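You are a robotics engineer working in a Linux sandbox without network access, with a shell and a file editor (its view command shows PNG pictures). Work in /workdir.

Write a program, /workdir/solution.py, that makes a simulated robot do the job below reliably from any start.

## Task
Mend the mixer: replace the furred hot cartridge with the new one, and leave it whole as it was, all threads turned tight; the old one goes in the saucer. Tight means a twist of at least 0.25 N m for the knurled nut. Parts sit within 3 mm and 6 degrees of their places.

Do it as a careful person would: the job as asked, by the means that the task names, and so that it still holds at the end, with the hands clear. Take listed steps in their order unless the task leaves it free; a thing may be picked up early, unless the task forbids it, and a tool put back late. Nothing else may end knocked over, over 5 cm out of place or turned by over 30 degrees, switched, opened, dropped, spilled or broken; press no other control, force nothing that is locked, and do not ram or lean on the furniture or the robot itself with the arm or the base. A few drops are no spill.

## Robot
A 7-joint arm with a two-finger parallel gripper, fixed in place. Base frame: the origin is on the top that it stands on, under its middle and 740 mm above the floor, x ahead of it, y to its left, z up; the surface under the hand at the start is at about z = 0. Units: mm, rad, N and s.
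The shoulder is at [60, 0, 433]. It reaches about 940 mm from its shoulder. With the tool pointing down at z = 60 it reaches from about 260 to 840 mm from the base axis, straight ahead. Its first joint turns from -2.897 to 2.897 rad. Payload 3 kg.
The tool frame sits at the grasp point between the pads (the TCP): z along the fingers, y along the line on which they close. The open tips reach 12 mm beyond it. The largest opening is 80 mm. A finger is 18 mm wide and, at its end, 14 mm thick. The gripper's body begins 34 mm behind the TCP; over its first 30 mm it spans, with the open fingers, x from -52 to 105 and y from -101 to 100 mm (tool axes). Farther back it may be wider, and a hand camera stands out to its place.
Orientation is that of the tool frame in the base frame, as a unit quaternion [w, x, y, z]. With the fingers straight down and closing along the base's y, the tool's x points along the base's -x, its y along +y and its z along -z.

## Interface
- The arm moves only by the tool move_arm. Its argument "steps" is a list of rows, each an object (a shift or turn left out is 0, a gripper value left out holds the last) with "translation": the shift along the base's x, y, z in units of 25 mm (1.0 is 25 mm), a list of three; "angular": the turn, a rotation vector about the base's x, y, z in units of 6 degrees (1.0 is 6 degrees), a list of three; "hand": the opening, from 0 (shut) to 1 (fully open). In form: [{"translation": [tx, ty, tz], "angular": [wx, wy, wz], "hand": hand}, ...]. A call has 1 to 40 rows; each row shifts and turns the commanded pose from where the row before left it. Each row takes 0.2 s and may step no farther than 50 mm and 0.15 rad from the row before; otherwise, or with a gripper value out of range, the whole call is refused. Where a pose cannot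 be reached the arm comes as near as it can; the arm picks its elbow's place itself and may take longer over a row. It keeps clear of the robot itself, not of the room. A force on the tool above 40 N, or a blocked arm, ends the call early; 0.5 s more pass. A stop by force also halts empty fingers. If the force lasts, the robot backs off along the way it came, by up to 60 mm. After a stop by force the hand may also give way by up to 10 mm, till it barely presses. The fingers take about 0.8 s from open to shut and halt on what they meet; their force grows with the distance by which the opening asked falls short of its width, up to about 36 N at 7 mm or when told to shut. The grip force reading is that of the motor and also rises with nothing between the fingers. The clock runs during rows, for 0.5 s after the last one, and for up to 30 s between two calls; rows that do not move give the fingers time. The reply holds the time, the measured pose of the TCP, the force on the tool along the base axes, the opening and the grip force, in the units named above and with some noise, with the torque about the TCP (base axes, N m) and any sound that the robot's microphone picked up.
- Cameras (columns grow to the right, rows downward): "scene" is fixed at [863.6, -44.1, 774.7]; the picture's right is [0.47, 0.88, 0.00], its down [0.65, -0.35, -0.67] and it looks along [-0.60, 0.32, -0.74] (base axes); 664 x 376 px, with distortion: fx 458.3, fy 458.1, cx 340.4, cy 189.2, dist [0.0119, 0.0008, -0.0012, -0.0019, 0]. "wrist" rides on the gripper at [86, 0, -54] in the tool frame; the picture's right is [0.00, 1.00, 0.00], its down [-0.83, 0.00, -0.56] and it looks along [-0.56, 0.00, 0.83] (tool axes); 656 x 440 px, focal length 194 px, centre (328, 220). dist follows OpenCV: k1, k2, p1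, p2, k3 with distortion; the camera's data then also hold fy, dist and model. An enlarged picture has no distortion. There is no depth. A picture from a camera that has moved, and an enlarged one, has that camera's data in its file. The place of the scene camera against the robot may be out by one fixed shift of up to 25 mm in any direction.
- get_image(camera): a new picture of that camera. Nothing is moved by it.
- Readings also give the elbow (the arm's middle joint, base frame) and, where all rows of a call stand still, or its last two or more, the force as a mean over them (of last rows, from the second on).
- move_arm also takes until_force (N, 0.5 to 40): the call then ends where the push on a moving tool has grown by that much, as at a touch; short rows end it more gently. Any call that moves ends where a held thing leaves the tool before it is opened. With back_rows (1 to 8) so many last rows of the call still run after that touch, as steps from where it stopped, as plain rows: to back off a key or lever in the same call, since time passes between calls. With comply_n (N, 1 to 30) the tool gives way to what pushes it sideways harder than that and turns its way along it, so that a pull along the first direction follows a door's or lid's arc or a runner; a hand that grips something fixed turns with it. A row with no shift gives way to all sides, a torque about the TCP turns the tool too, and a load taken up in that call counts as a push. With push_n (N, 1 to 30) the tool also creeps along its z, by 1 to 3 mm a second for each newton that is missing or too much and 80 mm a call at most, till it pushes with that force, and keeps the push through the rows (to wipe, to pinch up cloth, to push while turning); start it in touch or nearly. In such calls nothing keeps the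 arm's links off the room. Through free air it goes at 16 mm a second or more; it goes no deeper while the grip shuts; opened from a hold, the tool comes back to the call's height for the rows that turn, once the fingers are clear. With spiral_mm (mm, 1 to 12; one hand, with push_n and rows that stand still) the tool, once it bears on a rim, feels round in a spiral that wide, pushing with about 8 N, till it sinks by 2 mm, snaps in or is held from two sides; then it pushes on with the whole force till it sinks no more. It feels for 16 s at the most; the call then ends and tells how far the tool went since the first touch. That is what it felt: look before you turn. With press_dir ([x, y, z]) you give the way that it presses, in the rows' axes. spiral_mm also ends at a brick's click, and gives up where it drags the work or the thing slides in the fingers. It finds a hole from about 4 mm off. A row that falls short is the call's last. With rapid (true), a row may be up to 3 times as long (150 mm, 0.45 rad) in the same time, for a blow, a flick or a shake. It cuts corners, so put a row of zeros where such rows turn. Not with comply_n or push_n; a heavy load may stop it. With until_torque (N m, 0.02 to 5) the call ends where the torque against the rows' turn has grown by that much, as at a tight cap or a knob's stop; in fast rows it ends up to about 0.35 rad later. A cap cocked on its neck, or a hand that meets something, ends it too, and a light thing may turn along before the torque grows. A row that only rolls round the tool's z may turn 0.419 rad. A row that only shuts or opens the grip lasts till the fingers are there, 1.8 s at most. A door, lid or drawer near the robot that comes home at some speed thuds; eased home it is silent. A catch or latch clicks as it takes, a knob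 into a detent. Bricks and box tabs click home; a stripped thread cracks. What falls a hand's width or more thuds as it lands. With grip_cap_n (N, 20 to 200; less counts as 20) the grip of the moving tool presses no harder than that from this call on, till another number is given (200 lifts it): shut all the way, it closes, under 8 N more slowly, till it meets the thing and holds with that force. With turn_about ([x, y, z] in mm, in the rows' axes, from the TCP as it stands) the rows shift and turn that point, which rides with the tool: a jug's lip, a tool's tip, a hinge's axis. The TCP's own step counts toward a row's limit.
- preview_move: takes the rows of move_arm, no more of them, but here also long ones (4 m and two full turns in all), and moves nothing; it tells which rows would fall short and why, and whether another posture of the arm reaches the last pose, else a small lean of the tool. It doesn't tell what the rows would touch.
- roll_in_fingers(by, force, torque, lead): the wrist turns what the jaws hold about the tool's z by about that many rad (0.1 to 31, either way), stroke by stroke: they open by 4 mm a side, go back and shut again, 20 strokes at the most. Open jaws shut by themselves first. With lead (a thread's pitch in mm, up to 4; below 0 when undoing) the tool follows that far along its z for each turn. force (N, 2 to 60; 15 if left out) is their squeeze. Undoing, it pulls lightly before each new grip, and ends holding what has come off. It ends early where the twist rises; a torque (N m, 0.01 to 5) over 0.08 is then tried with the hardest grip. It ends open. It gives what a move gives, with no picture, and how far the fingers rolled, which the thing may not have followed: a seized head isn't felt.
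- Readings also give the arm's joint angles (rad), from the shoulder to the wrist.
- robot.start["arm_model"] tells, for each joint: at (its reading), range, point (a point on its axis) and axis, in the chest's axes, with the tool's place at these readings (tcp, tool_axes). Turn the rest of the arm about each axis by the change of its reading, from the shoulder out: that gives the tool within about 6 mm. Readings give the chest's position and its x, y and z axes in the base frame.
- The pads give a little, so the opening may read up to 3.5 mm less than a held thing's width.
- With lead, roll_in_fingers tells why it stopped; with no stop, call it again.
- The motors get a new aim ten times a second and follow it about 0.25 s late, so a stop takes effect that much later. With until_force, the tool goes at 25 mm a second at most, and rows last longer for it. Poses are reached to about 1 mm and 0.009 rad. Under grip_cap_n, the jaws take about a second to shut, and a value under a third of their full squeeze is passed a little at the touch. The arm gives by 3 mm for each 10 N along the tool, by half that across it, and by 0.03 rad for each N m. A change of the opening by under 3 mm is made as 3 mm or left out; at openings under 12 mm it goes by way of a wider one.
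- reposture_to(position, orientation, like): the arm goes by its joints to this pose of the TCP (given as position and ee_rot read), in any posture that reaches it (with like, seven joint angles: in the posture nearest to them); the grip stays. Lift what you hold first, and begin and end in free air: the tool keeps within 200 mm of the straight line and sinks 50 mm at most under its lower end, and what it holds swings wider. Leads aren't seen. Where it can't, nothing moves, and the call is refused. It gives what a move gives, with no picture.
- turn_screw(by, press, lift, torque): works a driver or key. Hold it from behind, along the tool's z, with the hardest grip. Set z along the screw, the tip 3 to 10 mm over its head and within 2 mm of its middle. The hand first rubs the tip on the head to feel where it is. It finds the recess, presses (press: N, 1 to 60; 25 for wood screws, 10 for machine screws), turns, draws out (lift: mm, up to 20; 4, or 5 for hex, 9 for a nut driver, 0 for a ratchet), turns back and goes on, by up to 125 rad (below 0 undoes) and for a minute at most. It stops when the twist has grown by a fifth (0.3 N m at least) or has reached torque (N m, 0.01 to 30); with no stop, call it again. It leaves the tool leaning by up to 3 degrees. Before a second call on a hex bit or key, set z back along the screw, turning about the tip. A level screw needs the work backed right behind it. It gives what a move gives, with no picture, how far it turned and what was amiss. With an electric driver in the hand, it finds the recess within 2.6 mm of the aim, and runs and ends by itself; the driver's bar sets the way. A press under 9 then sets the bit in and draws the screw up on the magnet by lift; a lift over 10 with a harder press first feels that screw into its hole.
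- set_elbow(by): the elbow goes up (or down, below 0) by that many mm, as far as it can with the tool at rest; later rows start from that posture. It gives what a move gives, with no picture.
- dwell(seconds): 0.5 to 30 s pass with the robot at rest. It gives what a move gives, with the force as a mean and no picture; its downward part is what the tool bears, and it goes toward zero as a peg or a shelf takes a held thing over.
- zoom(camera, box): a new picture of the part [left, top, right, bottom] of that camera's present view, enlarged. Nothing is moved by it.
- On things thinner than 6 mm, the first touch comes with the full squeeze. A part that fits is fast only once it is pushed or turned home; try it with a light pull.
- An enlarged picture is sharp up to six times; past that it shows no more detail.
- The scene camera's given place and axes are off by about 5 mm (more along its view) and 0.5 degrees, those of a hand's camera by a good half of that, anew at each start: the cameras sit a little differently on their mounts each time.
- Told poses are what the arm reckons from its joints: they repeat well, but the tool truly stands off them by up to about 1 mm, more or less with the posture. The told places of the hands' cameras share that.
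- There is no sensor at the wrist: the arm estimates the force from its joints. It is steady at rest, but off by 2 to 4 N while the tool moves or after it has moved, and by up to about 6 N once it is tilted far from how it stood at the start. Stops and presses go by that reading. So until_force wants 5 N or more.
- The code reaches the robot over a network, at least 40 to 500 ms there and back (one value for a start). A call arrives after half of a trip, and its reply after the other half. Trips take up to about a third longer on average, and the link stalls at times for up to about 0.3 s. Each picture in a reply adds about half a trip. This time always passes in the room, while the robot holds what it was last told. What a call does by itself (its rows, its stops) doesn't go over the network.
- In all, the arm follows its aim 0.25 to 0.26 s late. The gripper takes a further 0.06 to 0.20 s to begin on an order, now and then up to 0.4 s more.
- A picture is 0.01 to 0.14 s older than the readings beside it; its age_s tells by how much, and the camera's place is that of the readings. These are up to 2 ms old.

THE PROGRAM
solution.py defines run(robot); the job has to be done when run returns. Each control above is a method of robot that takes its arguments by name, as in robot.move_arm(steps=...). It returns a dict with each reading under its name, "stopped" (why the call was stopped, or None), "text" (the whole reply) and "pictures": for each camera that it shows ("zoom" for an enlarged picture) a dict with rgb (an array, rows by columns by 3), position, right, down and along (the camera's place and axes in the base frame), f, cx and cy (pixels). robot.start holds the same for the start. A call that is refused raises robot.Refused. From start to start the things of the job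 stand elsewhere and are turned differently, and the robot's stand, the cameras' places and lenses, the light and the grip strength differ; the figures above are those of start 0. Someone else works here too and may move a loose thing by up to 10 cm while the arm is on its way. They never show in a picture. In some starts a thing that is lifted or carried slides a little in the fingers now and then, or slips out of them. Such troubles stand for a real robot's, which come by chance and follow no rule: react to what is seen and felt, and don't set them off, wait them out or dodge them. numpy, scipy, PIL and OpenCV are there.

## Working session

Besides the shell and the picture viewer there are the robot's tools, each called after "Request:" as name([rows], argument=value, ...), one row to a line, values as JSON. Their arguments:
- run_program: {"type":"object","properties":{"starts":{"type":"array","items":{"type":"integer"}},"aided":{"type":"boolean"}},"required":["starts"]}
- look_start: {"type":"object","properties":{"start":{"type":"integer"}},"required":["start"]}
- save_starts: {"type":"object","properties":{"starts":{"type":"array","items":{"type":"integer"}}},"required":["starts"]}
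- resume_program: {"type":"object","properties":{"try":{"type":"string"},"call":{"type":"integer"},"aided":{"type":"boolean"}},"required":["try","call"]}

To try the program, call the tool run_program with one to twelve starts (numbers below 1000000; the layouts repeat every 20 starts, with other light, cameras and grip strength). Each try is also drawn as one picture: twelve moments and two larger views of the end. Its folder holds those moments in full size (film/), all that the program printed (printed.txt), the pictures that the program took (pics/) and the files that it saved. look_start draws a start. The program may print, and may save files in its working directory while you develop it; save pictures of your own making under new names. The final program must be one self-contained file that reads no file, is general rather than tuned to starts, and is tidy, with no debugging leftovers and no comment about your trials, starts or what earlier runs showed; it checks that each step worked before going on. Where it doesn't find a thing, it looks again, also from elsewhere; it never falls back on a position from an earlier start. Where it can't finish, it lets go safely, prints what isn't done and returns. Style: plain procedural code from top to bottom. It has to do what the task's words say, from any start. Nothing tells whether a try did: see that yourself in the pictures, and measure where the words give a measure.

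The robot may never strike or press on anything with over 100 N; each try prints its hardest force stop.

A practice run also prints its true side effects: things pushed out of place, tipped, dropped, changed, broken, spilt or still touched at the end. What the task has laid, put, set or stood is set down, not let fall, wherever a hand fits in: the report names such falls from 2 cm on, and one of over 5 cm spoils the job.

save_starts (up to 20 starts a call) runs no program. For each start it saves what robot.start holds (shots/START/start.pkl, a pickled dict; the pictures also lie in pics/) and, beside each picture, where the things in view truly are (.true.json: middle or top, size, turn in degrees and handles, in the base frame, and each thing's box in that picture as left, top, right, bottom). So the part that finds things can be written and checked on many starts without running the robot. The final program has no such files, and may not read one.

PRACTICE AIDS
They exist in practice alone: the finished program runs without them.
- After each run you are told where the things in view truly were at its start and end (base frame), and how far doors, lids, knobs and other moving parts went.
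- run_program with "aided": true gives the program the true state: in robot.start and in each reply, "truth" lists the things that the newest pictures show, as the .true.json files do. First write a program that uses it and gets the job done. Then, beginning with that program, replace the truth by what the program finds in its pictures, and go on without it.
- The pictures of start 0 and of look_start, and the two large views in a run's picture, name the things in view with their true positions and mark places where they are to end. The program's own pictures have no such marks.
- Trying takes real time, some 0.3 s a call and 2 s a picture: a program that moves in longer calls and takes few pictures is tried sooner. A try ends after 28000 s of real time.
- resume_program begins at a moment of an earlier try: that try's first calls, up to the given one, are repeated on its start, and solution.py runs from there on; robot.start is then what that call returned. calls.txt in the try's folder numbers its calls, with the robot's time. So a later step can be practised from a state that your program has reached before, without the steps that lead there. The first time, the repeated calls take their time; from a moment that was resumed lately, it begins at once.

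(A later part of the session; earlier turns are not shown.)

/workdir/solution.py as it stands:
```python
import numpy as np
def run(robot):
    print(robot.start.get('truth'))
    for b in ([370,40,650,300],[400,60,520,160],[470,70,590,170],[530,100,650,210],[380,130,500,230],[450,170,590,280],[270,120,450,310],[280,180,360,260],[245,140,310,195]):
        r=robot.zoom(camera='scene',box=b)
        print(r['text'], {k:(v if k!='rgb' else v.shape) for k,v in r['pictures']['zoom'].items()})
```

Request:
run_program(starts=[16], aided=true)

```text
start 16: the program ran to its end; ended at 4 s after 9 calls; force stops 0; side effects: none; picture: runs/002_start16/film.png
truly, at the start (base frame, mm): spare mixer tap middle [569.0, 220.0, 124.0], turned 23.0 degrees; new cartridge middle [289.0, 251.0, 34.0], turned 12.0 degrees; chrome shroud middle [510.0, 169.0, 79.0], turned 23.0 degrees; cross head middle [510.0, 169.0, 112.0], turned 23.0 degrees; chrome shroud middle [648.0, 227.0, 79.0], turned 23.0 degrees; cross head middle [648.0, 227.0, 112.0], turned 23.0 degrees; hot index button middle [510.0, 169.0, 129.0], turned 23.0 degrees; cold index button middle [648.0, 227.0, 129.0], turned 23.0 degrees; mixer scrap top [803.0, 216.0, 5.0], turned 0.0 degrees; blue parts tray middle [236.0, 260.0, 5.0], turned 12.0 degrees
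truly, at the end (base frame, mm): spare mixer tap middle [569.0, 220.0, 124.0], turned 23.0 degrees; new cartridge middle [289.0, 251.0, 34.0], turned 12.0 degrees; chrome shroud middle [510.0, 169.0, 79.0], turned 23.0 degrees; cross head middle [510.0, 169.0, 112.0], turned 23.0 degrees; chrome shroud middle [648.0, 227.0, 79.0], turned 23.0 degrees; cross head middle [648.0, 227.0, 112.0], turned 23.0 degrees; hot index button middle [510.0, 169.0, 129.0], turned 23.0 degrees; cold index button middle [648.0, 227.0, 129.0], turned 23.0 degrees; mixer scrap top [803.0, 216.0, 5.0], turned 0.0 degrees; blue parts tray middle [236.0, 260.0, 5.0], turned 12.0 degrees
3,  0.5414, -0.6483]), 'f': 736.7, 'cx': 172.4, 'cy': 215.8, 'age_s': 0.016, 'rgb': (377, 664, 3)}
3.77 times; it has an f, cx and cy of its own {'position': array([ 997.9, -265.4,  696.7]), 'right': array([0.7112, 0.703 , 0.    ]), 'down': array([ 0.4558, -0.4611, -0.7614]), 'along': array([-0.5353,  0.5414, -0.6483]), 'f': 1915.6, 'cx': -118.9, 'cy': 486.2, 'age_s': 0.045, 'rgb': (377, 664, 3)}
3.77 times; it has an f, cx and cy of its own {'position': array([ 997.9, -265.4,  696.7]), 'right': array([0.7112, 0.703 , 0.    ]), 'down': array([ 0.4558, -0.4611, -0.7614]), 'along': array([-0.5353,  0.5414, -0.6483]), 'f': 1915.6, 'cx': -382.3, 'cy': 448.5, 'age_s': 0.042, 'rgb': (377, 664, 3)}
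3.42 times; it has an f, cx and cy of its own {'position': array([ 997.9, -265.4,  696.7]), 'right': array([0.7112, 0.703 , 0.    ]), 'down': array([ 0.4558, -0.4611, -0.7614]), 'along': array([-0.5353,  0.5414, -0.6483]), 'f': 1740.9, 'cx': -497.7, 'cy': 304.8, 'age_s': 0.025, 'rgb': (377, 664, 3)}
3.76 times; it has an f, cx and cy of its own {'position': array([ 997.9, -265.4,  696.7]), 'right': array([0.7112, 0.703 , 0.    ]), 'down': array([ 0.4558, -0.4611, -0.7614]), 'along': array([-0.5353,  0.5414, -0.6483]), 'f': 1912.5, 'cx': -43.1, 'cy': 222.6, 'age_s': 0.044, 'rgb': (377, 664, 3)}
3.42 times; it has an f, cx and cy of its own {'position': array([ 997.9, -265.4,  696.7]), 'right': array([0.7112, 0.703 , 0.    ]), 'down': array([ 0.4558, -0.4611, -0.7614]), 'along': array([-0.5353,  0.5414, -0.6483]), 'f': 1739.6, 'cx': -282.8, 'cy': 65.5, 'age_s': 0.024, 'rgb': (377, 664, 3)}
1.98 times; it has an f, cx and cy of its own {'position': array([ 997.9, -265.4,  696.7]), 'right': array([0.7112, 0.703 , 0.    ]), 'down': array([ 0.4558, -0.4611, -0.7614]), 'along': array([-0.5353,  0.5414, -0.6483]), 'f': 1007.1, 'cx': 292.9, 'cy': 137.0, 'age_s': 0.033, 'rgb': (377, 664, 3)}
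4.70 times; it has an f, cx and cy of its own {'position': array([ 997.9, -265.4,  696.7]), 'right': array([0.7112, 0.703 , 0.    ]), 'down': array([ 0.4558, -0.4611, -0.7614]), 'along': array([-0.5353,  0.5414, -0.6483]), 'f': 2391.6, 'cx': 427.6, 'cy': 43.2, 'age_s': 0.03, 'rgb': (377, 664, 3)}
6.85 times; it has an f, cx and cy of its own {'position': array([ 997.9, -265.4,  696.7]), 'right': array([0.7112, 0.703 , 0.    ]), 'down': array([ 0.4558, -0.4611, -0.7614]), 'along': array([-0.5353,  0.5414, -0.6483]), 'f': 3484.5, 'cx': 762.2, 'cy': 336.9, 'age_s': 0.016, 'rgb': (377, 664, 3)}
```

```bash
cd /workdir && ls runs/002_start16 runs/002_start16/*/ && cat > tmp/mont.py <<'E'
import sys,cv2,numpy as np
# mont.py out cols scale files...
out=sys.argv[1];cols=int(sys.argv[2]);sc=float(sys.argv[3]);fs=sys.argv[4:]
ims=[cv2.imread(f) for f in fs]
h=max(i.shape[0] for i in ims);w=max(i.shape[1] for i in ims)
L=[]
for i,f in zip(ims,fs):
    a=np.zeros((h,w,3),np.uint8);a[:i.shape[0],:i.shape[1]]=i
    a=cv2.resize(a,None,fx=sc,fy=sc,interpolation=cv2.INTER_AREA if sc<1 else cv2.INTER_CUBIC)
    cv2.putText(a,f.split('/')[-1][:-4],(4,16),0,.5,(0,255,255),1);L.append(a)
while len(L)%cols:L.append(np.zeros_like(L[0]))
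cv2.imwrite(out,np.vstack([np.hstack(L[i:i+cols]) for i in range(0,len(L),cols)]))
E
python3 tmp/mont.py tmp/m.png 3 1 runs/002_start16/pics/*zoom*.png
```

```text
runs/002_start16:
calls.txt
film
film.png
pics
printed.txt
solution.py

runs/002_start16/film/:
00_0s.png
01_0s.png
02_0s.png
03_0s.png
04_0s.png
05_0s.png
06_4s.png
07_4s.png
08_4s.png
09_4s.png
10_4s.png
11_4s.png

runs/002_start16/pics/:
000_scene.json
000_scene.png
000_wrist.json
000_wrist.png
001_zoom.json
001_zoom.png
002_zoom.json
002_zoom.png
003_zoom.json
003_zoom.png
004_zoom.json
004_zoom.png
005_zoom.json
005_zoom.png
006_zoom.json
006_zoom.png
007_zoom.json
007_zoom.png
008_zoom.json
008_zoom.png
009_zoom.json
009_zoom.png
```

View /workdir/tmp/m.png

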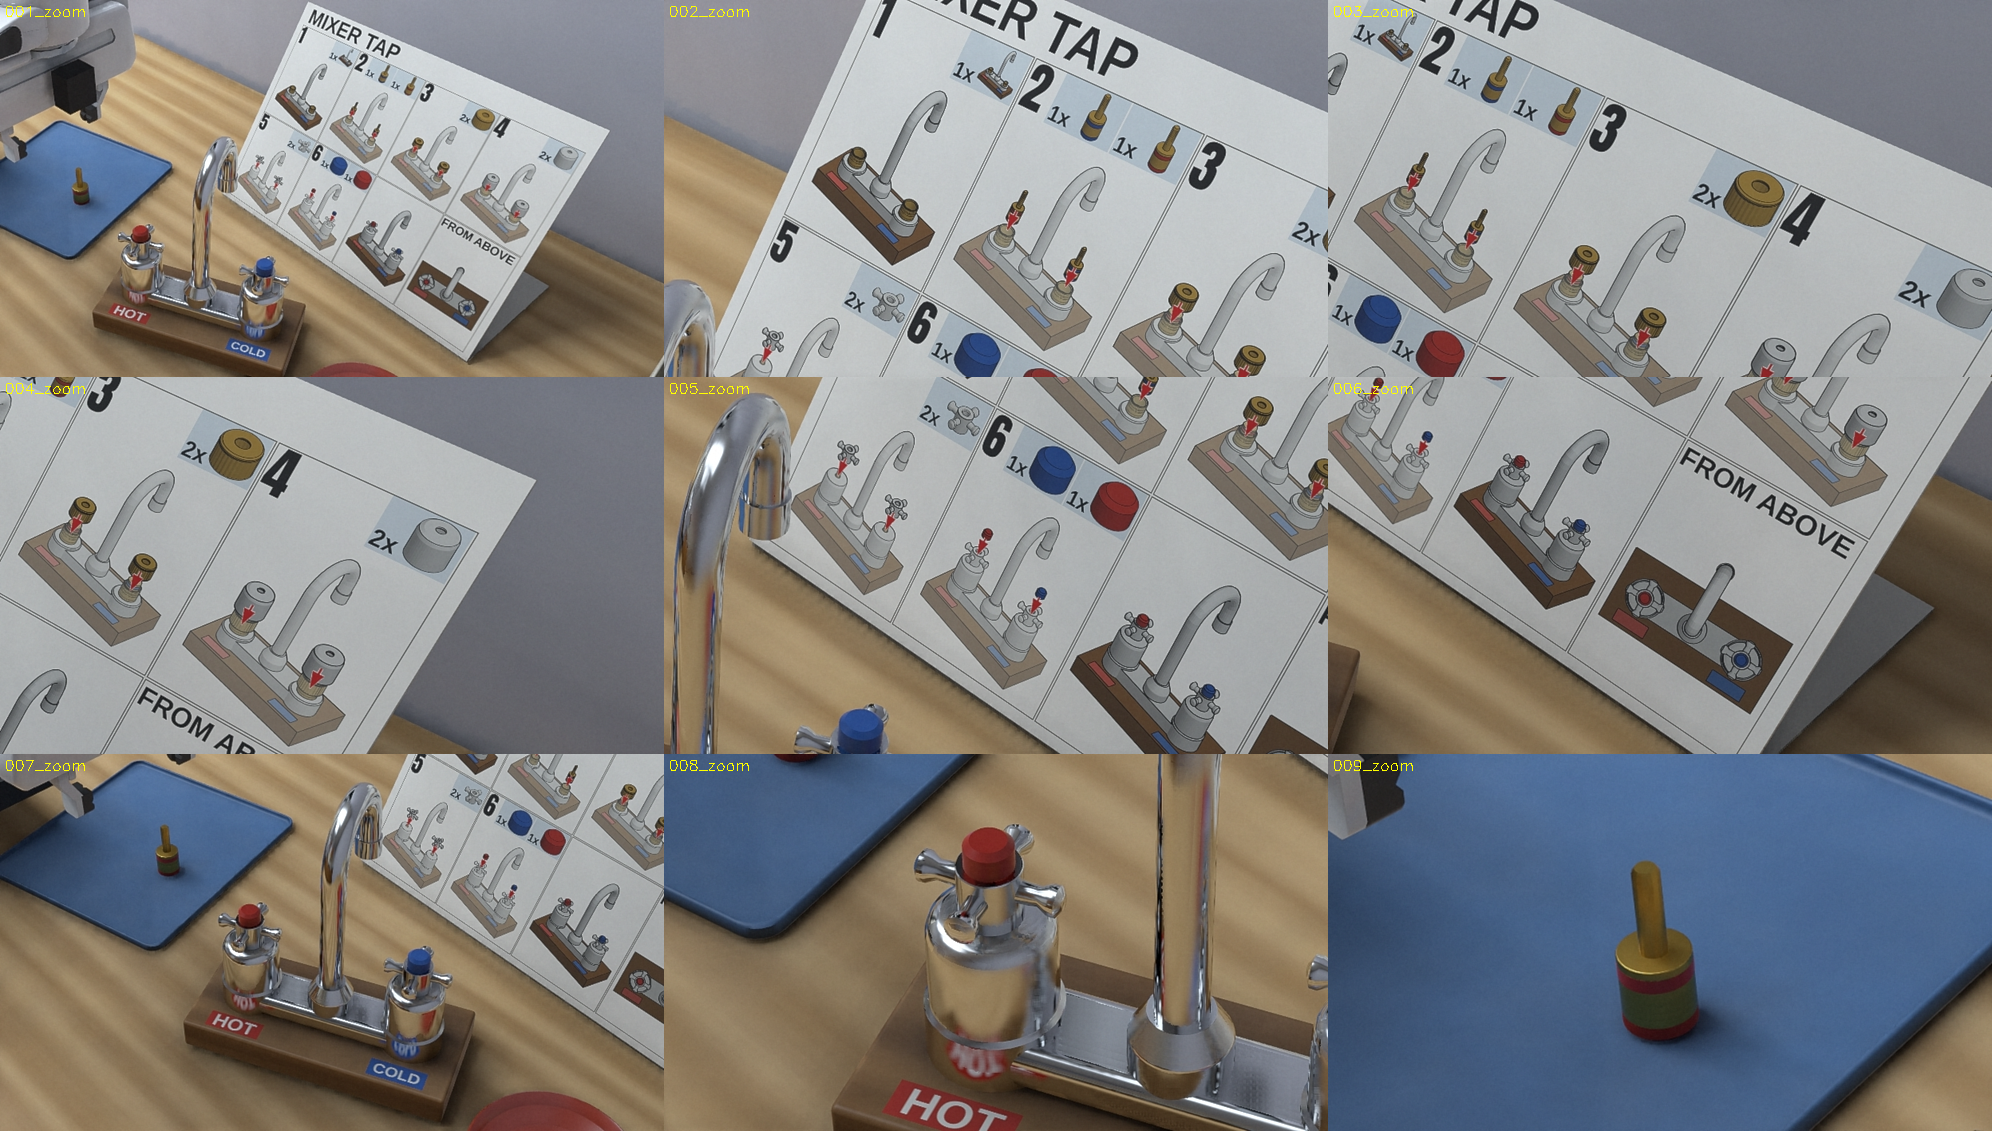

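```bash
cd /workdir && cat > tmp/lib0.py <<'E'
import numpy as np
from scipy.spatial.transform import Rotation as Rot
S={}
def Rof(r):
    w,x,y,z=r['ee_rot'];return Rot.from_quat([x,y,z,w]).as_matrix()
def down(yaw):
    return Rot.from_euler('z',yaw,degrees=True).as_matrix()@np.diag([-1.,1,-1])
def yawof(R): return np.degrees(np.arctan2(-R[0,1],R[1,1]))
def show(tag,r):
    S['r']=r
    R=Rof(r)
    extra=[l for l in r['text'].split('\n') if not l.startswith(('time_s','position','ee_rot','wrist_force','ft_torque','opening','gripper_force','joint angles','elbow','chest'))]
    print(f"{tag}: t{r['time_s']} p{r['position']} yaw{yawof(R):.1f} zt{np.round(np.degrees(R[:2,2]),1)} F{r['wrist_force']} T{r['ft_torque']} o{r['opening']} g{r['gripper_force']} {r['stopped'] or ''} {' | '.join(extra)[:400]}")
    return r
def begin(robot):
    S['robot']=robot;S['r']=robot.start
    S['p']=np.array(robot.start['position'],float);S['R']=Rof(robot.start)
def go(p=None,yaw=None,R=None,hand=None,step=30,astep=.14,still=0,tag='go',**kw):
    p=S['p'] if p is None else np.array(p,float)
    if yaw is not None:R=down(yaw)
    if R is None:R=S['R']
    d=p-S['p'];w=Rot.from_matrix(R@S['R'].T).as_rotvec()
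    n=max(1,int(np.ceil(np.linalg.norm(d)/step)),int(np.ceil(np.linalg.norm(w)/astep)))
    row={'translation':list(d/n/25),'angular':list(np.degrees(w)/n/6)}
    if hand is not None:row['hand']=hand/80
    r=S['robot'].move_arm(steps=[row]*n+[{'translation':[0,0,0]}]*still,**kw)
    S['p']=p;S['R']=R
    if r['stopped']:S['p']=np.array(r['position']);S['R']=Rof(r)
    return show(tag,r)
def sync():
    S['p']=np.array(S['r']['position']);S['R']=Rof(S['r'])
def grip(o,**kw):
    return show('grip',S['robot'].move_arm(steps=[{'hand':o/80}],**kw))
def thing(n,r=None):
    return [t for t in (r or S['r'])['truth'] if t['name']==n]
def proj(c,P):
    d=np.array(P,float)-c['position'];z=d@c['along']
    return np.array([c['cx']+c['f']*(d@c['right'])/z,c['cy']+c['f']*(d@c['down'])/z]),z
def zoomat(cam,P,half):
    c=S['robot'].start['pictures'][cam] if cam=='scene' else None
    if cam=='wrist':
        R=Rof(S['r']);c=dict(position=np.array(S['r']['position'])+R@[86,0,-54],right=R@[0,1,0],down=R@[-.826,0,-.564],along=R@[-.564,0,.826],f=193.6,cx=328,cy=220)
    u,z=proj(c,P);h=half*c['f']/z
    r=S['robot'].zoom(camera=cam,box=[float(u[0]-h),float(u[1]-h),float(u[0]+h),float(u[1]+h)])
    return r
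def tr(r):
    for t in r.get('truth',[]):
        if t['name'] not in('mixer tap leaflet','mixer scrap','cold index button'):print('     ',t['name'],t.get('centre'),t['size'],t['yaw'],t.get('tilt'),t.get('foot_top_z'))
E
cat tmp/lib0.py > solution.py; cat >> solution.py <<'E'
def run(robot):
    begin(robot)
    H=np.array([510,169.]);Y=23
    r=go([*H,300],Y)
    print(r['text'],r.keys(),r['pictures'].keys())
    go([*H,200],Y,hand=40)
    zoomat('wrist',[*H,120],40)
    robot.get_image(camera='wrist')
    go([*H,138],Y,step=10,until_force=8)
    zoomat('wrist',[*H,120],40)
    grip(0)
    show('dw',robot.dwell(seconds=.5))
    zoomat('wrist',[*H,120],40)
    for k in range(8):
        go([*H,138+1.5*(k+1)],Y,still=2)
    zoomat('wrist',[*H,130],40)
    r=zoomat('scene',[*H,130],60);tr(r)
E
```

```text
(no output)
```

Request:
run_program(starts=[16], aided=true)

```text
start 16: the program ran to its end; ended at 23 s after 19 calls; force stops 0; side effects: mixer hot button is still touched; picture: runs/003_start16/film.png
truly, at the start (base frame, mm): spare mixer tap middle [569.0, 220.0, 124.0], turned 23.0 degrees; new cartridge middle [289.0, 251.0, 34.0], turned 12.0 degrees; chrome shroud middle [510.0, 169.0, 79.0], turned 23.0 degrees; cross head middle [510.0, 169.0, 112.0], turned 23.0 degrees; chrome shroud middle [648.0, 227.0, 79.0], turned 23.0 degrees; cross head middle [648.0, 227.0, 112.0], turned 23.0 degrees; hot index button middle [510.0, 169.0, 129.0], turned 23.0 degrees; cold index button middle [648.0, 227.0, 129.0], turned 23.0 degrees; mixer scrap top [803.0, 216.0, 5.0], turned 0.0 degrees; blue parts tray middle [236.0, 260.0, 5.0], turned 12.0 degrees
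truly, at the end (base frame, mm): spare mixer tap middle [569.0, 220.0, 124.0], turned 23.0 degrees; new cartridge middle [289.0, 251.0, 34.0], turned 12.0 degrees; chrome shroud middle [510.0, 169.0, 79.0], turned 23.0 degrees; cross head middle [510.0, 169.0, 112.0], turned 23.0 degrees; chrome shroud middle [648.0, 227.0, 79.0], turned 23.0 degrees; cross head middle [648.0, 227.0, 112.0], turned 23.0 degrees; hot index button middle [510.0, 169.0, 141.0], turned 23.0 degrees; cold index button middle [648.0, 227.0, 129.0], turned 23.0 degrees; furred hot cartridge middle [510.0, 169.0, 92.0], turned 23.0 degrees; mixer scrap top [803.0, 216.0, 5.0], turned 0.0 degrees; blue parts tray middle [236.0, 260.0, 5.0], turned 12.0 degrees; saucer middle [803.0, 216.0, 12.0], turned 0.0 degrees; mixer tap leaflet middle [644.0, 489.0, 133.0], turned -5.0 degrees
0] T[-0.12, -0.04, 0.04] o17.7 g27.4  mean force: [-0.7, 0.53, 3.01]
go: t12.2 p[509.7, 168.7, 139.7] yaw22.8 zt[-0.1 -0.1] F[-0.6, 0.8, 2.1] T[-0.18, -0.02, -0.06] o17.7 g27.9  mean force: [-0.62, 0.74, 2.18] | joints allow a turn about the tool's z of: [2.967, -4.363] | heard: pop
go: t13.6 p[509.8, 169.0, 140.4] yaw23.0 zt[-0.1 -0.1] F[-0.5, 0.4, 1.6] T[-0.11, -0.02, -0.1] o17.7 g28.4  mean force: [-0.36, 0.42, 1.69] | joints allow a turn about the tool's z of: [2.967, -4.363]
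go: t15.1 p[509.8, 168.9, 142.7] yaw22.8 zt[-0.1 -0.1] F[-0.7, 0.3, 2.1] T[-0.09, -0.07, -0.15] o17.7 g27.7  mean force: [-0.74, 0.31, 2.0] | joints allow a turn about the tool's z of: [2.967, -4.363]
go: t16.5 p[509.7, 168.9, 143.4] yaw23.0 zt[-0.1 -0.1] F[-1.0, 0.5, 2.1] T[-0.1, -0.11, -0.15] o17.7 g28.0  mean force: [-0.98, 0.51, 2.17] | joints allow a turn about the tool's z of: [2.967, -4.363]
go: t17.9 p[510.0, 168.9, 145.7] yaw23.0 zt[-0.1 -0.1] F[-0.6, 0.7, 1.4] T[-0.12, -0.07, -0.2] o17.7 g27.8  mean force: [-0.75, 0.65, 1.55] | joints allow a turn about the tool's z of: [2.967, -4.363]
go: t19.3 p[509.9, 168.7, 146.5] yaw23.0 zt[-0.1 -0.1] F[0.0, 1.0, 0.8] T[-0.15, -0.01, -0.19] o17.7 g27.4  mean force: [-0.04, 1.03, 0.81] | joints allow a turn about the tool's z of: [2.967, -4.363]
go: t20.7 p[509.9, 168.8, 148.4] yaw23.0 zt[-0.1 -0.1] F[0.2, 1.2, 0.5] T[-0.15, 0.03, -0.18] o17.7 g28.2  mean force: [0.17, 1.16, 0.5] | joints allow a turn about the tool's z of: [2.967, -4.363]
go: t22.1 p[509.9, 168.9, 150.0] yaw23.0 zt[-0.1 -0.1] F[0.7, 1.1, 0.9] T[-0.16, 0.07, -0.16] o17.7 g28.0  mean force: [0.61, 1.15, 1.06] | joints allow a turn about the tool's z of: [2.967, -4.363]
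      spare mixer tap [569.0, 220.0, 124.0] [240.0, 158.0, 248.0] 23.0 0 [0.0, 248.0]
      new cartridge [289.0, 251.0, 34.0] [24.0, 24.0, 60.0] 12.0 0 [4.0, 64.0]
      chrome shroud [510.0, 169.0, 79.0] [50.0, 50.0, 42.0] 23.0 0 [58.0, 100.0]
      cross head [510.0, 169.0, 112.0] [58.0, 58.0, 24.0] 23.0 0 [100.0, 124.0]
      chrome shroud [648.0, 227.0, 79.0] [50.0, 50.0, 42.0] 23.0 0 [58.0, 100.0]
      cross head [648.0, 227.0, 112.0] [58.0, 58.0, 24.0] 23.0 0 [100.0, 124.0]
      hot index button [510.0, 169.0, 141.0] [19.0, 19.0, 13.0] 23.0 0 [135.0, 148.0]
      furred hot cartridge [510.0, 169.0, 92.0] [24.0, 24.0, 60.0] 23.0 0 [62.0, 122.0]
      blue parts tray [236.0, 260.0, 5.0] [240.0, 260.0, 9.0] 12.0 0 [0.0, 9.0]
      saucer [803.0, 216.0, 12.0] [140.0, 136.0, 24.0] 0.0 0 [0.0, 24.0]
```

```bash
cd /workdir && head -32 runs/003_start16/printed.txt | cut -c1-330; cat runs/003_start16/calls.txt | cut -c1-150 | head -8; ls runs/003_start16/pics/*.png; python3 tmp/mont.py tmp/m.png 3 1 runs/003_start16/pics/00[1-9]*.png
```

```text
go: t1.3 p[510.0, 169.3, 300.2] yaw23.1 zt[-0.1 -0.2] F[-0.1, -0.9, 1.5] T[-0.04, 0.0, -0.01] o80.1 g0.0  joints allow a turn about the tool's z of: [2.094, -3.491]
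time_s: 1.3
position: [510.0, 169.3, 300.2]
ee_rot: [-0.001, -0.2, 0.98, -0.002]
wrist_force: [-0.1, -0.9, 1.5]
ft_torque: [-0.04, 0.0, -0.01]
opening: 80.1
gripper_force: 0.0
joint angles: [0.248, 0.003, 0.112, 2.44, -0.005, 0.702, -0.038]
elbow: [137.9, 28.9, 749.1]
joints allow a turn about the tool's z of: [2.094, -3.491]
chest position: [0.1, -0.1, 433.0]
chest axes: [[1.0, 0.0, 0.0], [0.0, 1.0, 0.0], [0.0, 0.0, 1.0]] dict_keys(['stopped', 'text', 'time_s', 'position', 'ee_rot', 'wrist_force', 'ft_torque', 'opening', 'gripper_force', 'joint angles', 'elbow', "joints allow a turn about the tool's z of", 'chest position', 'chest axes', 'truth', 'pictures']) dict_keys([])
go: t2.9 p[510.1, 169.2, 199.9] yaw23.0 zt[-0.1 -0.1] F[2.4, 1.7, 1.6] T[-0.15, 0.37, -0.05] o40.0 g0.0  joints allow a turn about the tool's z of: [2.793, -4.363]
go: t7.1 p[509.8, 169.1, 137.5] yaw23.0 zt[-0.1 -0.1] F[-0.8, 0.6, 2.7] T[-0.13, -0.04, 0.05] o40.0 g0.1  joints allow a turn about the tool's z of: [2.967, -4.363]
grip: t9.1 p[509.8, 168.9, 137.6] yaw22.8 zt[-0.1 -0.1] F[-0.7, 0.6, 3.0] T[-0.12, -0.03, 0.04] o17.7 g27.7  mean force: [-0.81, 0.59, 2.96] | joints allow a turn about the tool's z of: [2.967, -4.363]
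dw: t10.4 p[509.8, 168.9, 137.6] yaw22.8 zt[-0.1 -0.1] F[-0.7, 0.5, 3.0] T[-0.12, -0.04, 0.04] o17.7 g27.4  mean force: [-0.7, 0.53, 3.01]
go: t12.2 p[509.7, 168.7, 139.7] yaw22.8 zt[-0.1 -0.1] F[-0.6, 0.8, 2.1] T[-0.18, -0.02, -0.06] o17.7 g27.9  mean force: [-0.62, 0.74, 2.18] | joints allow a turn about the tool's z of: [2.967, -4.363] | heard: pop
go: t13.6 p[509.8, 169.0, 140.4] yaw23.0 zt[-0.1 -0.1] F[-0.5, 0.4, 1.6] T[-0.11, -0.02, -0.1] o17.7 g28.4  mean force: [-0.36, 0.42, 1.69] | joints allow a turn about the tool's z of: [2.967, -4.363]
go: t15.1 p[509.8, 168.9, 142.7] yaw22.8 zt[-0.1 -0.1] F[-0.7, 0.3, 2.1] T[-0.09, -0.07, -0.15] o17.7 g27.7  mean force: [-0.74, 0.31, 2.0] | joints allow a turn about the tool's z of: [2.967, -4.363]
go: t16.5 p[509.7, 168.9, 143.4] yaw23.0 zt[-0.1 -0.1] F[-1.0, 0.5, 2.1] T[-0.1, -0.11, -0.15] o17.7 g28.0  mean force: [-0.98, 0.51, 2.17] | joints allow a turn about the tool's z of: [2.967, -4.363]
go: t17.9 p[510.0, 168.9, 145.7] yaw23.0 zt[-0.1 -0.1] F[-0.6, 0.7, 1.4] T[-0.12, -0.07, -0.2] o17.7 g27.8  mean force: [-0.75, 0.65, 1.55] | joints allow a turn about the tool's z of: [2.967, -4.363]
go: t19.3 p[509.9, 168.7, 146.5] yaw23.0 zt[-0.1 -0.1] F[0.0, 1.0, 0.8] T[-0.15, -0.01, -0.19] o17.7 g27.4  mean force: [-0.04, 1.03, 0.81] | joints allow a turn about the tool's z of: [2.967, -4.363]
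go: t20.7 p[509.9, 168.8, 148.4] yaw23.0 zt[-0.1 -0.1] F[0.2, 1.2, 0.5] T[-0.15, 0.03, -0.18] o17.7 g28.2  mean force: [0.17, 1.16, 0.5] | joints allow a turn about the tool's z of: [2.967, -4.363]
go: t22.1 p[509.9, 168.9, 150.0] yaw23.0 zt[-0.1 -0.1] F[0.7, 1.1, 0.9] T[-0.16, 0.07, -0.16] o17.7 g28.0  mean force: [0.61, 1.15, 1.06] | joints allow a turn about the tool's z of: [2.967, -4.363]
      spare mixer tap [569.0, 220.0, 124.0] [240.0, 158.0, 248.0] 23.0 0 [0.0, 248.0]
      new cartridge [289.0, 251.0, 34.0] [24.0, 24.0, 60.0] 12.0 0 [4.0, 64.0]
      chrome shroud [510.0, 169.0, 79.0] [50.0, 50.0, 42.0] 23.0 0 [58.0, 100.0]
      cross head [510.0, 169.0, 112.0] [58.0, 58.0, 24.0] 23.0 0 [100.0, 124.0]
      chrome shroud [648.0, 227.0, 79.0] [50.0, 50.0, 42.0] 23.0 0 [58.0, 100.0]
      cross head [648.0, 227.0, 112.0] [58.0, 58.0, 24.0] 23.0 0 [100.0, 124.0]
      hot index button [510.0, 169.0, 141.0] [19.0, 19.0, 13.0] 23.0 0 [135.0, 148.0]
1 1.3 s move_arm
2 2.9 s move_arm
3 3.2 s zoom
4 3.6 s get_image
5 7.1 s move_arm
6 7.4 s zoom
7 9.1 s move_arm
8 10.4 s dwell
runs/003_start16/pics/000_scene.png
runs/003_start16/pics/000_wrist.png
runs/003_start16/pics/003_zoom.png
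runs/003_start16/pics/004_wrist.png
runs/003_start16/pics/007_zoom.png
runs/003_start16/pics/010_zoom.png
runs/003_start16/pics/021_zoom.png
runs/003_start16/pics/022_zoom.png
```

View /workdir/tmp/m.png

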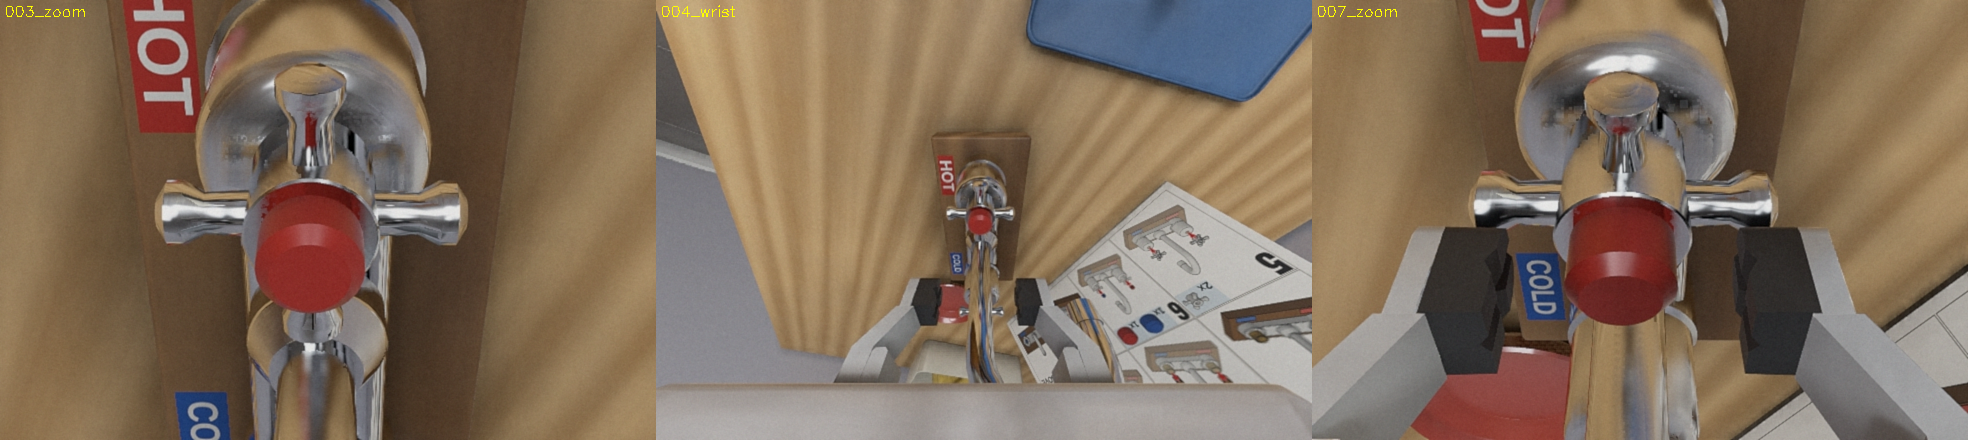

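```bash
cd /workdir && sed -i "s/'elbow','chest'/'elbow','chest','joints allow','mean force'/" tmp/lib0.py && cat tmp/lib0.py > solution.py; cat >> solution.py <<'E'
def run(robot):
    begin(robot)
    H=np.array([510,169.]);Y=23
    S['p']=np.array([*H,150.]);S['R']=down(Y)
    go([*H,200],Y)
    zoomat('wrist',[*H,115],40)
    go([330,100,200],Y)
    go([330,100,25],Y)
    go([330,100,10],Y,step=3,until_force=6)
    zoomat('wrist',[330,100,8],40)
    grip(40)
    r=go([330,100,200],Y,hand=80);tr(r)
    go([*H,170],Y)
    go([*H,113],Y,until_force=8)
    zoomat('wrist',[*H,115],50)
    grip(0)
    zoomat('wrist',[*H,115],50)
    for k in range(8):
        go([*H,113+2*(k+1)],Y,still=2)
    go([*H,160],Y)
    zoomat('wrist',[*H,140],50)
    r=zoomat('scene',[*H,130],60);tr(r)
E
```

```text
(no output)
```

Request:
resume_program(try="runs/003_start16", call=19, aided=true)

```text
start 16: the program crashed; ended at 58 s after 23 calls; force stops 0; side effects: mixer hot handle is still touched; picture: runs/004_start16/film.png
truly, at the start (base frame, mm): spare mixer tap middle [569.0, 220.0, 124.0], turned 23.0 degrees; new cartridge middle [289.0, 251.0, 34.0], turned 12.0 degrees; chrome shroud middle [510.0, 169.0, 79.0], turned 23.0 degrees; cross head middle [510.0, 169.0, 112.0], turned 23.0 degrees; chrome shroud middle [648.0, 227.0, 79.0], turned 23.0 degrees; cross head middle [648.0, 227.0, 112.0], turned 23.0 degrees; hot index button middle [510.0, 169.0, 129.0], turned 23.0 degrees; cold index button middle [648.0, 227.0, 129.0], turned 23.0 degrees; mixer scrap top [803.0, 216.0, 5.0], turned 0.0 degrees; blue parts tray middle [236.0, 260.0, 5.0], turned 12.0 degrees
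truly, at the end (base frame, mm): spare mixer tap middle [569.0, 220.0, 124.0], turned 23.0 degrees; new cartridge middle [289.0, 251.0, 34.0], turned 12.0 degrees; chrome shroud middle [510.0, 169.0, 79.0], turned 23.0 degrees; cross head middle [509.0, 169.0, 159.0], turned 23.0 degrees; chrome shroud middle [648.0, 227.0, 79.0], turned 23.0 degrees; cross head middle [648.0, 227.0, 112.0], turned 23.0 degrees; knurled nut middle [510.0, 169.0, 81.0], turned 23.0 degrees; hot index button middle [330.0, 100.0, 7.0], turned 23.0 degrees; cold index button middle [648.0, 227.0, 129.0], turned 23.0 degrees; furred hot cartridge middle [510.0, 169.0, 92.0], turned 23.0 degrees; mixer scrap top [803.0, 216.0, 5.0], turned 0.0 degrees; blue parts tray middle [236.0, 260.0, 5.0], turned 12.0 degrees; saucer middle [803.0, 216.0, 12.0], turned 0.0 degrees; mixer tap leaflet middle [644.0, 489.0, 133.0], turned -5.0 degrees
zt[0.1 0.1] F[-0.3, 0.3, 0.5] T[0.04, -0.07, -0.11] o79.8 g0.1  
      spare mixer tap [569.0, 220.0, 124.0] [240.0, 158.0, 248.0] 23.0 0 [0.0, 248.0]
      new cartridge [289.0, 251.0, 34.0] [24.0, 24.0, 60.0] 12.0 0 [4.0, 64.0]
      chrome shroud [510.0, 169.0, 79.0] [50.0, 50.0, 42.0] 23.0 0 [58.0, 100.0]
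      cross head [510.0, 169.0, 112.0] [58.0, 58.0, 24.0] 23.0 0 [100.0, 124.0]
      chrome shroud [648.0, 227.0, 79.0] [50.0, 50.0, 42.0] 23.0 0 [58.0, 100.0]
      cross head [648.0, 227.0, 112.0] [58.0, 58.0, 24.0] 23.0 0 [100.0, 124.0]
      hot index button [330.0, 100.0, 7.0] [19.0, 19.0, 13.0] 23.0 0 [0.0, 13.0]
      blue parts tray [236.0, 260.0, 5.0] [240.0, 260.0, 9.0] 12.0 0 [0.0, 9.0]
go: t38.9 p[510.2, 169.0, 169.3] yaw23.2 zt[-0.1 -0. ] F[-0.3, 2.1, 0.3] T[-0.33, -0.16, -0.14] o79.8 g0.0  
go: t41.9 p[509.9, 168.9, 112.5] yaw23.2 zt[0.1 0.1] F[-0.7, 2.6, 0.6] T[-0.28, -0.15, 0.05] o79.8 g0.2  
grip: t44.3 p[509.8, 169.1, 112.6] yaw23.2 zt[0.1 0.1] F[-0.8, 2.8, 0.7] T[-0.29, -0.16, 0.04] o57.5 g28.2  
go: t46.1 p[510.0, 169.0, 114.5] yaw23.2 zt[0.1 0.1] F[-0.9, 2.6, -0.7] T[-0.28, -0.17, -0.1] o57.5 g27.8  
go: t47.4 p[510.0, 169.2, 116.3] yaw23.2 zt[0.1 0.1] F[-0.5, 2.1, -0.5] T[-0.23, -0.14, -0.18] o57.5 g28.0  
go: t48.8 p[510.0, 169.0, 118.7] yaw23.2 zt[0.1 0.1] F[-0.1, 1.9, -0.6] T[-0.21, -0.08, -0.2] o57.5 g27.5  
go: t50.2 p[510.1, 169.1, 120.2] yaw23.2 zt[0.1 0.1] F[0.1, 1.9, -1.0] T[-0.2, -0.03, -0.2] o57.5 g27.8  
go: t51.6 p[510.2, 168.9, 122.5] yaw23.2 zt[0.1 0.1] F[0.3, 1.1, -1.2] T[-0.12, -0.01, -0.21] o57.5 g28.2  
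go: t53.0 p[510.0, 169.1, 124.3] yaw23.2 zt[0.1 0.1] F[0.6, 0.2, -1.4] T[-0.03, 0.01, -0.23] o57.5 g28.4  
go: t54.4 p[510.2, 168.8, 127.1] yaw23.2 zt[0.1 0.1] F[0.5, -0.3, -0.7] T[-0.04, 0.01, -0.23] o57.5 g27.4  
go: t55.8 p[510.2, 169.1, 128.8] yaw23.2 zt[0.1 0.1] F[0.5, -0.6, -0.4] T[0.02, 0.03, -0.26] o57.5 g27.9  
go: t57.0 p[509.5, 169.4, 159.1] yaw23.2 zt[0.1 0.1] F[0.5, 0.1, -1.3] T[-0.01, 0.02, -0.21] o57.5 g27.9  
Traceback (most recent call last):
  File "solution.py", line 70, in run
    r=zoomat('scene',[*H,130],60);tr(r)
  File "solution.py", line 40, in zoomat
    c=S['robot'].start['pictures'][cam] if cam=='scene' else None
      ~~~~~~~~~~~~~~~~~~~~~~~~~~~~^^^^^
KeyError: 'scene'
```

```bash
cd /workdir && head -9 runs/004_start16/printed.txt | cut -c1-230; tail -3 runs/004_start16/calls.txt; python3 - <<'E'
s=open('tmp/lib0.py').read()
s=s.replace("c=S['robot'].start['pictures'][cam] if cam=='scene' else None","""if cam=='scene':
        if 'sc' not in S:S['sc']=S['robot'].get_image(camera='scene')['pictures']['scene']
        c=S['sc']""")
open('tmp/lib0.py','w').write(s)
E
cat tmp/lib0.py > solution.py; cat >> solution.py <<'E'
def run(robot):
    begin(robot)
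    H=np.array([510,169.]);Y=23
    S['p']=np.array([*H,160.]);S['R']=down(Y)
    go([*H,200],Y)
    zoomat('wrist',[*H,100],40)
    go([350,20,200],Y)
    go([350,20,25],Y)
    go([350,20,8],Y,step=3,until_force=6)
    zoomat('wrist',[350,20,8],40)
    grip(80)
    r=go([350,20,200],Y,hand=80)
    go([*H,170],Y)
    zoomat('wrist',[*H,100],40)
    go([*H,92],Y,until_force=8)
    zoomat('wrist',[*H,100],50)
    grip(0)
    r=zoomat('scene',[*H,130],120)
    for k in range(5):
        go([*H,92+2*(k+1)],Y,still=2)
        if S['r']['wrist_force'][2]<-12:
            go([*H,92],Y,still=2);return
    go([*H,170],Y)
    zoomat('wrist',[*H,100],50)
    r=zoomat('scene',[*H,100],50);tr(r)
E
```

```text
go: t24.2 p[509.5, 168.9, 199.5] yaw22.8 zt[-0.1 -0.1] F[2.3, 0.7, 0.6] T[-0.05, 0.21, -0.06] o17.7 g28.2  
go: t27.5 p[330.0, 99.8, 200.0] yaw22.8 zt[-0.1 -0.1] F[0.3, 2.3, -0.8] T[-0.17, 0.05, -0.09] o17.7 g28.2  
go: t30.8 p[329.4, 99.7, 24.1] yaw22.8 zt[ 0.  -0.1] F[0.1, 0.2, 1.0] T[0.02, -0.04, 0.09] o17.7 g28.1  
go: t32.7 p[329.8, 99.8, 15.1] yaw22.8 zt[-0.1 -0.1] F[-0.3, 0.8, 0.9] T[-0.01, -0.09, 0.03] o17.7 g27.2 stopped in row 5: the force on the tool changed by as much as was asked; the commanded pose now lies on the row's line, as fa
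grip: t34.5 p[329.9, 99.8, 15.1] yaw22.8 zt[-0.1 -0.1] F[-0.3, 0.7, 1.0] T[0.0, -0.08, 0.02] o39.8 g0.1  
go: t36.7 p[329.4, 99.3, 199.7] yaw23.2 zt[0.1 0.1] F[-0.3, 0.3, 0.5] T[0.04, -0.07, -0.11] o79.8 g0.1  
      spare mixer tap [569.0, 220.0, 124.0] [240.0, 158.0, 248.0] 23.0 0 [0.0, 248.0]
      new cartridge [289.0, 251.0, 34.0] [24.0, 24.0, 60.0] 12.0 0 [4.0, 64.0]
      chrome shroud [510.0, 169.0, 79.0] [50.0, 50.0, 42.0] 23.0 0 [58.0, 100.0]
40 55.8 s move_arm
41 57.0 s move_arm
42 57.3 s zoom
```

Request:
resume_program(try="runs/004_start16", call=42, aided=true)

```text
start 16: the program ran to its end; ended at 89 s after 23 calls; force stops 0; side effects: mixer hot shroud is still touched; picture: runs/005_start16/film.png
truly, at the start (base frame, mm): spare mixer tap middle [569.0, 220.0, 124.0], turned 23.0 degrees; new cartridge middle [289.0, 251.0, 34.0], turned 12.0 degrees; chrome shroud middle [510.0, 169.0, 79.0], turned 23.0 degrees; cross head middle [510.0, 169.0, 112.0], turned 23.0 degrees; chrome shroud middle [648.0, 227.0, 79.0], turned 23.0 degrees; cross head middle [648.0, 227.0, 112.0], turned 23.0 degrees; hot index button middle [510.0, 169.0, 129.0], turned 23.0 degrees; cold index button middle [648.0, 227.0, 129.0], turned 23.0 degrees; mixer scrap top [803.0, 216.0, 5.0], turned 0.0 degrees; blue parts tray middle [236.0, 260.0, 5.0], turned 12.0 degrees
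truly, at the end (base frame, mm): spare mixer tap middle [569.0, 220.0, 124.0], turned 23.0 degrees; new cartridge middle [289.0, 251.0, 34.0], turned 12.0 degrees; chrome shroud middle [510.0, 168.0, 157.0], turned 23.0 degrees; cross head middle [349.0, 21.0, 12.0], turned 23.0 degrees; chrome shroud middle [648.0, 227.0, 79.0], turned 23.0 degrees; cross head middle [648.0, 227.0, 112.0], turned 23.0 degrees; knurled nut middle [510.0, 169.0, 81.0], turned 23.0 degrees; hot index button middle [330.0, 100.0, 7.0], turned 23.0 degrees; cold index button middle [648.0, 227.0, 129.0], turned 23.0 degrees; furred hot cartridge middle [510.0, 169.0, 92.0], turned 23.0 degrees; mixer scrap top [803.0, 216.0, 5.0], turned 0.0 degrees; blue parts tray middle [236.0, 260.0, 5.0], turned 12.0 degrees; saucer middle [803.0, 216.0, 12.0], turned 0.0 degrees; mixer tap leaflet middle [644.0, 489.0, 133.0], turned -5.0 degrees
T[0.01, -0.05, -0.13] o57.5 g28.0  
go: t65.5 p[349.9, 20.8, 12.7] yaw23.2 zt[0.1 0.1] F[-0.1, 1.1, 1.6] T[-0.14, -0.02, -0.12] o57.5 g28.1 stopped in row 6: the force on the tool changed by as much as was asked; the commanded pose now lies on the row's line, as far along as the tool got stopped in row 6: the force on the tool changed by as much as was asked; the commanded pose now lies on the row's line, as far along as the tool got
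grip: t67.4 p[349.9, 20.7, 12.7] yaw23.2 zt[0.1 0.1] F[-0.2, 0.9, 1.4] T[-0.15, -0.02, -0.11] o79.6 g0.0  
go: t69.6 p[349.2, 19.5, 200.0] yaw23.1 zt[0.2 0.2] F[0.4, -0.2, 0.6] T[0.02, 0.03, -0.04] o79.6 g0.1  
go: t72.0 p[509.7, 168.2, 170.0] yaw23.0 zt[-0.2 -0.2] F[0.1, 2.2, -1.0] T[-0.3, -0.05, -0.03] o79.6 g0.1  
go: t76.3 p[510.0, 168.3, 91.9] yaw23.0 zt[-0.1 -0. ] F[0.3, 2.2, 0.7] T[-0.12, 0.1, 0.0] o79.6 g0.0  
grip: t78.6 p[509.9, 168.4, 92.0] yaw23.0 zt[-0.1 -0. ] F[0.2, 2.1, 0.9] T[-0.14, 0.08, 0.01] o49.4 g27.9  
go: t80.9 p[510.0, 168.2, 93.8] yaw23.0 zt[-0.1 -0. ] F[0.3, 1.7, -0.4] T[-0.08, 0.03, -0.11] o49.4 g27.4  
go: t82.2 p[510.0, 168.3, 95.7] yaw23.0 zt[-0.1 -0. ] F[0.6, 1.1, -1.1] T[0.0, 0.08, -0.15] o49.4 g28.2  
go: t83.7 p[510.1, 168.4, 97.7] yaw23.0 zt[-0.1 -0. ] F[0.4, 1.0, -1.1] T[-0.03, 0.05, -0.15] o49.4 g28.0  
go: t85.1 p[510.1, 168.4, 99.8] yaw23.0 zt[-0.1 -0. ] F[0.5, 0.2, -0.9] T[0.06, 0.04, -0.13] o49.4 g28.0  
go: t86.5 p[510.2, 168.2, 101.8] yaw23.0 zt[-0.1 -0. ] F[0.3, 0.4, -0.9] T[0.02, 0.03, -0.12] o49.4 g28.0  
go: t87.9 p[509.7, 168.2, 170.1] yaw23.0 zt[-0.1 -0. ] F[-1.4, -0.3, 0.3] T[-0.04, -0.04, -0.15] o49.4 g28.1  
      spare mixer tap [569.0, 220.0, 124.0] [240.0, 158.0, 248.0] 23.0 0 [0.0, 248.0]
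      new cartridge [289.0, 251.0, 34.0] [24.0, 24.0, 60.0] 12.0 0 [4.0, 64.0]
      chrome shroud [510.0, 168.0, 157.0] [50.0, 50.0, 42.0] 23.0 0 [136.0, 178.0]
      cross head [349.0, 21.0, 12.0] [58.0, 58.0, 24.0] 23.0 0 [0.0, 24.0]
      chrome shroud [648.0, 227.0, 79.0] [50.0, 50.0, 42.0] 23.0 0 [58.0, 100.0]
      cross head [648.0, 227.0, 112.0] [58.0, 58.0, 24.0] 23.0 0 [100.0, 124.0]
      knurled nut [510.0, 169.0, 81.0] [41.0, 41.0, 24.0] 23.0 0 [69.0, 93.0]
      hot index button [330.0, 100.0, 7.0] [19.0, 19.0, 13.0] 23.0 0 [0.0, 13.0]
      furred hot cartridge [510.0, 169.0, 92.0] [24.0, 24.0, 60.0] 23.0 0 [62.0, 122.0]
      blue parts tray [236.0, 260.0, 5.0] [240.0, 260.0, 9.0] 12.0 0 [0.0, 9.0]
      saucer [803.0, 216.0, 12.0] [140.0, 136.0, 24.0] 0.0 0 [0.0, 24.0]
```

```bash
cd /workdir && tail -1 runs/005_start16/calls.txt; python3 tmp/mont.py tmp/m.png 3 1 $(ls runs/004_start16/pics/*zoom.png | tail -3) $(ls runs/005_start16/pics/*zoom.png| tail -7 | sed 2d)
```

```text
65 88.7 s zoom
```

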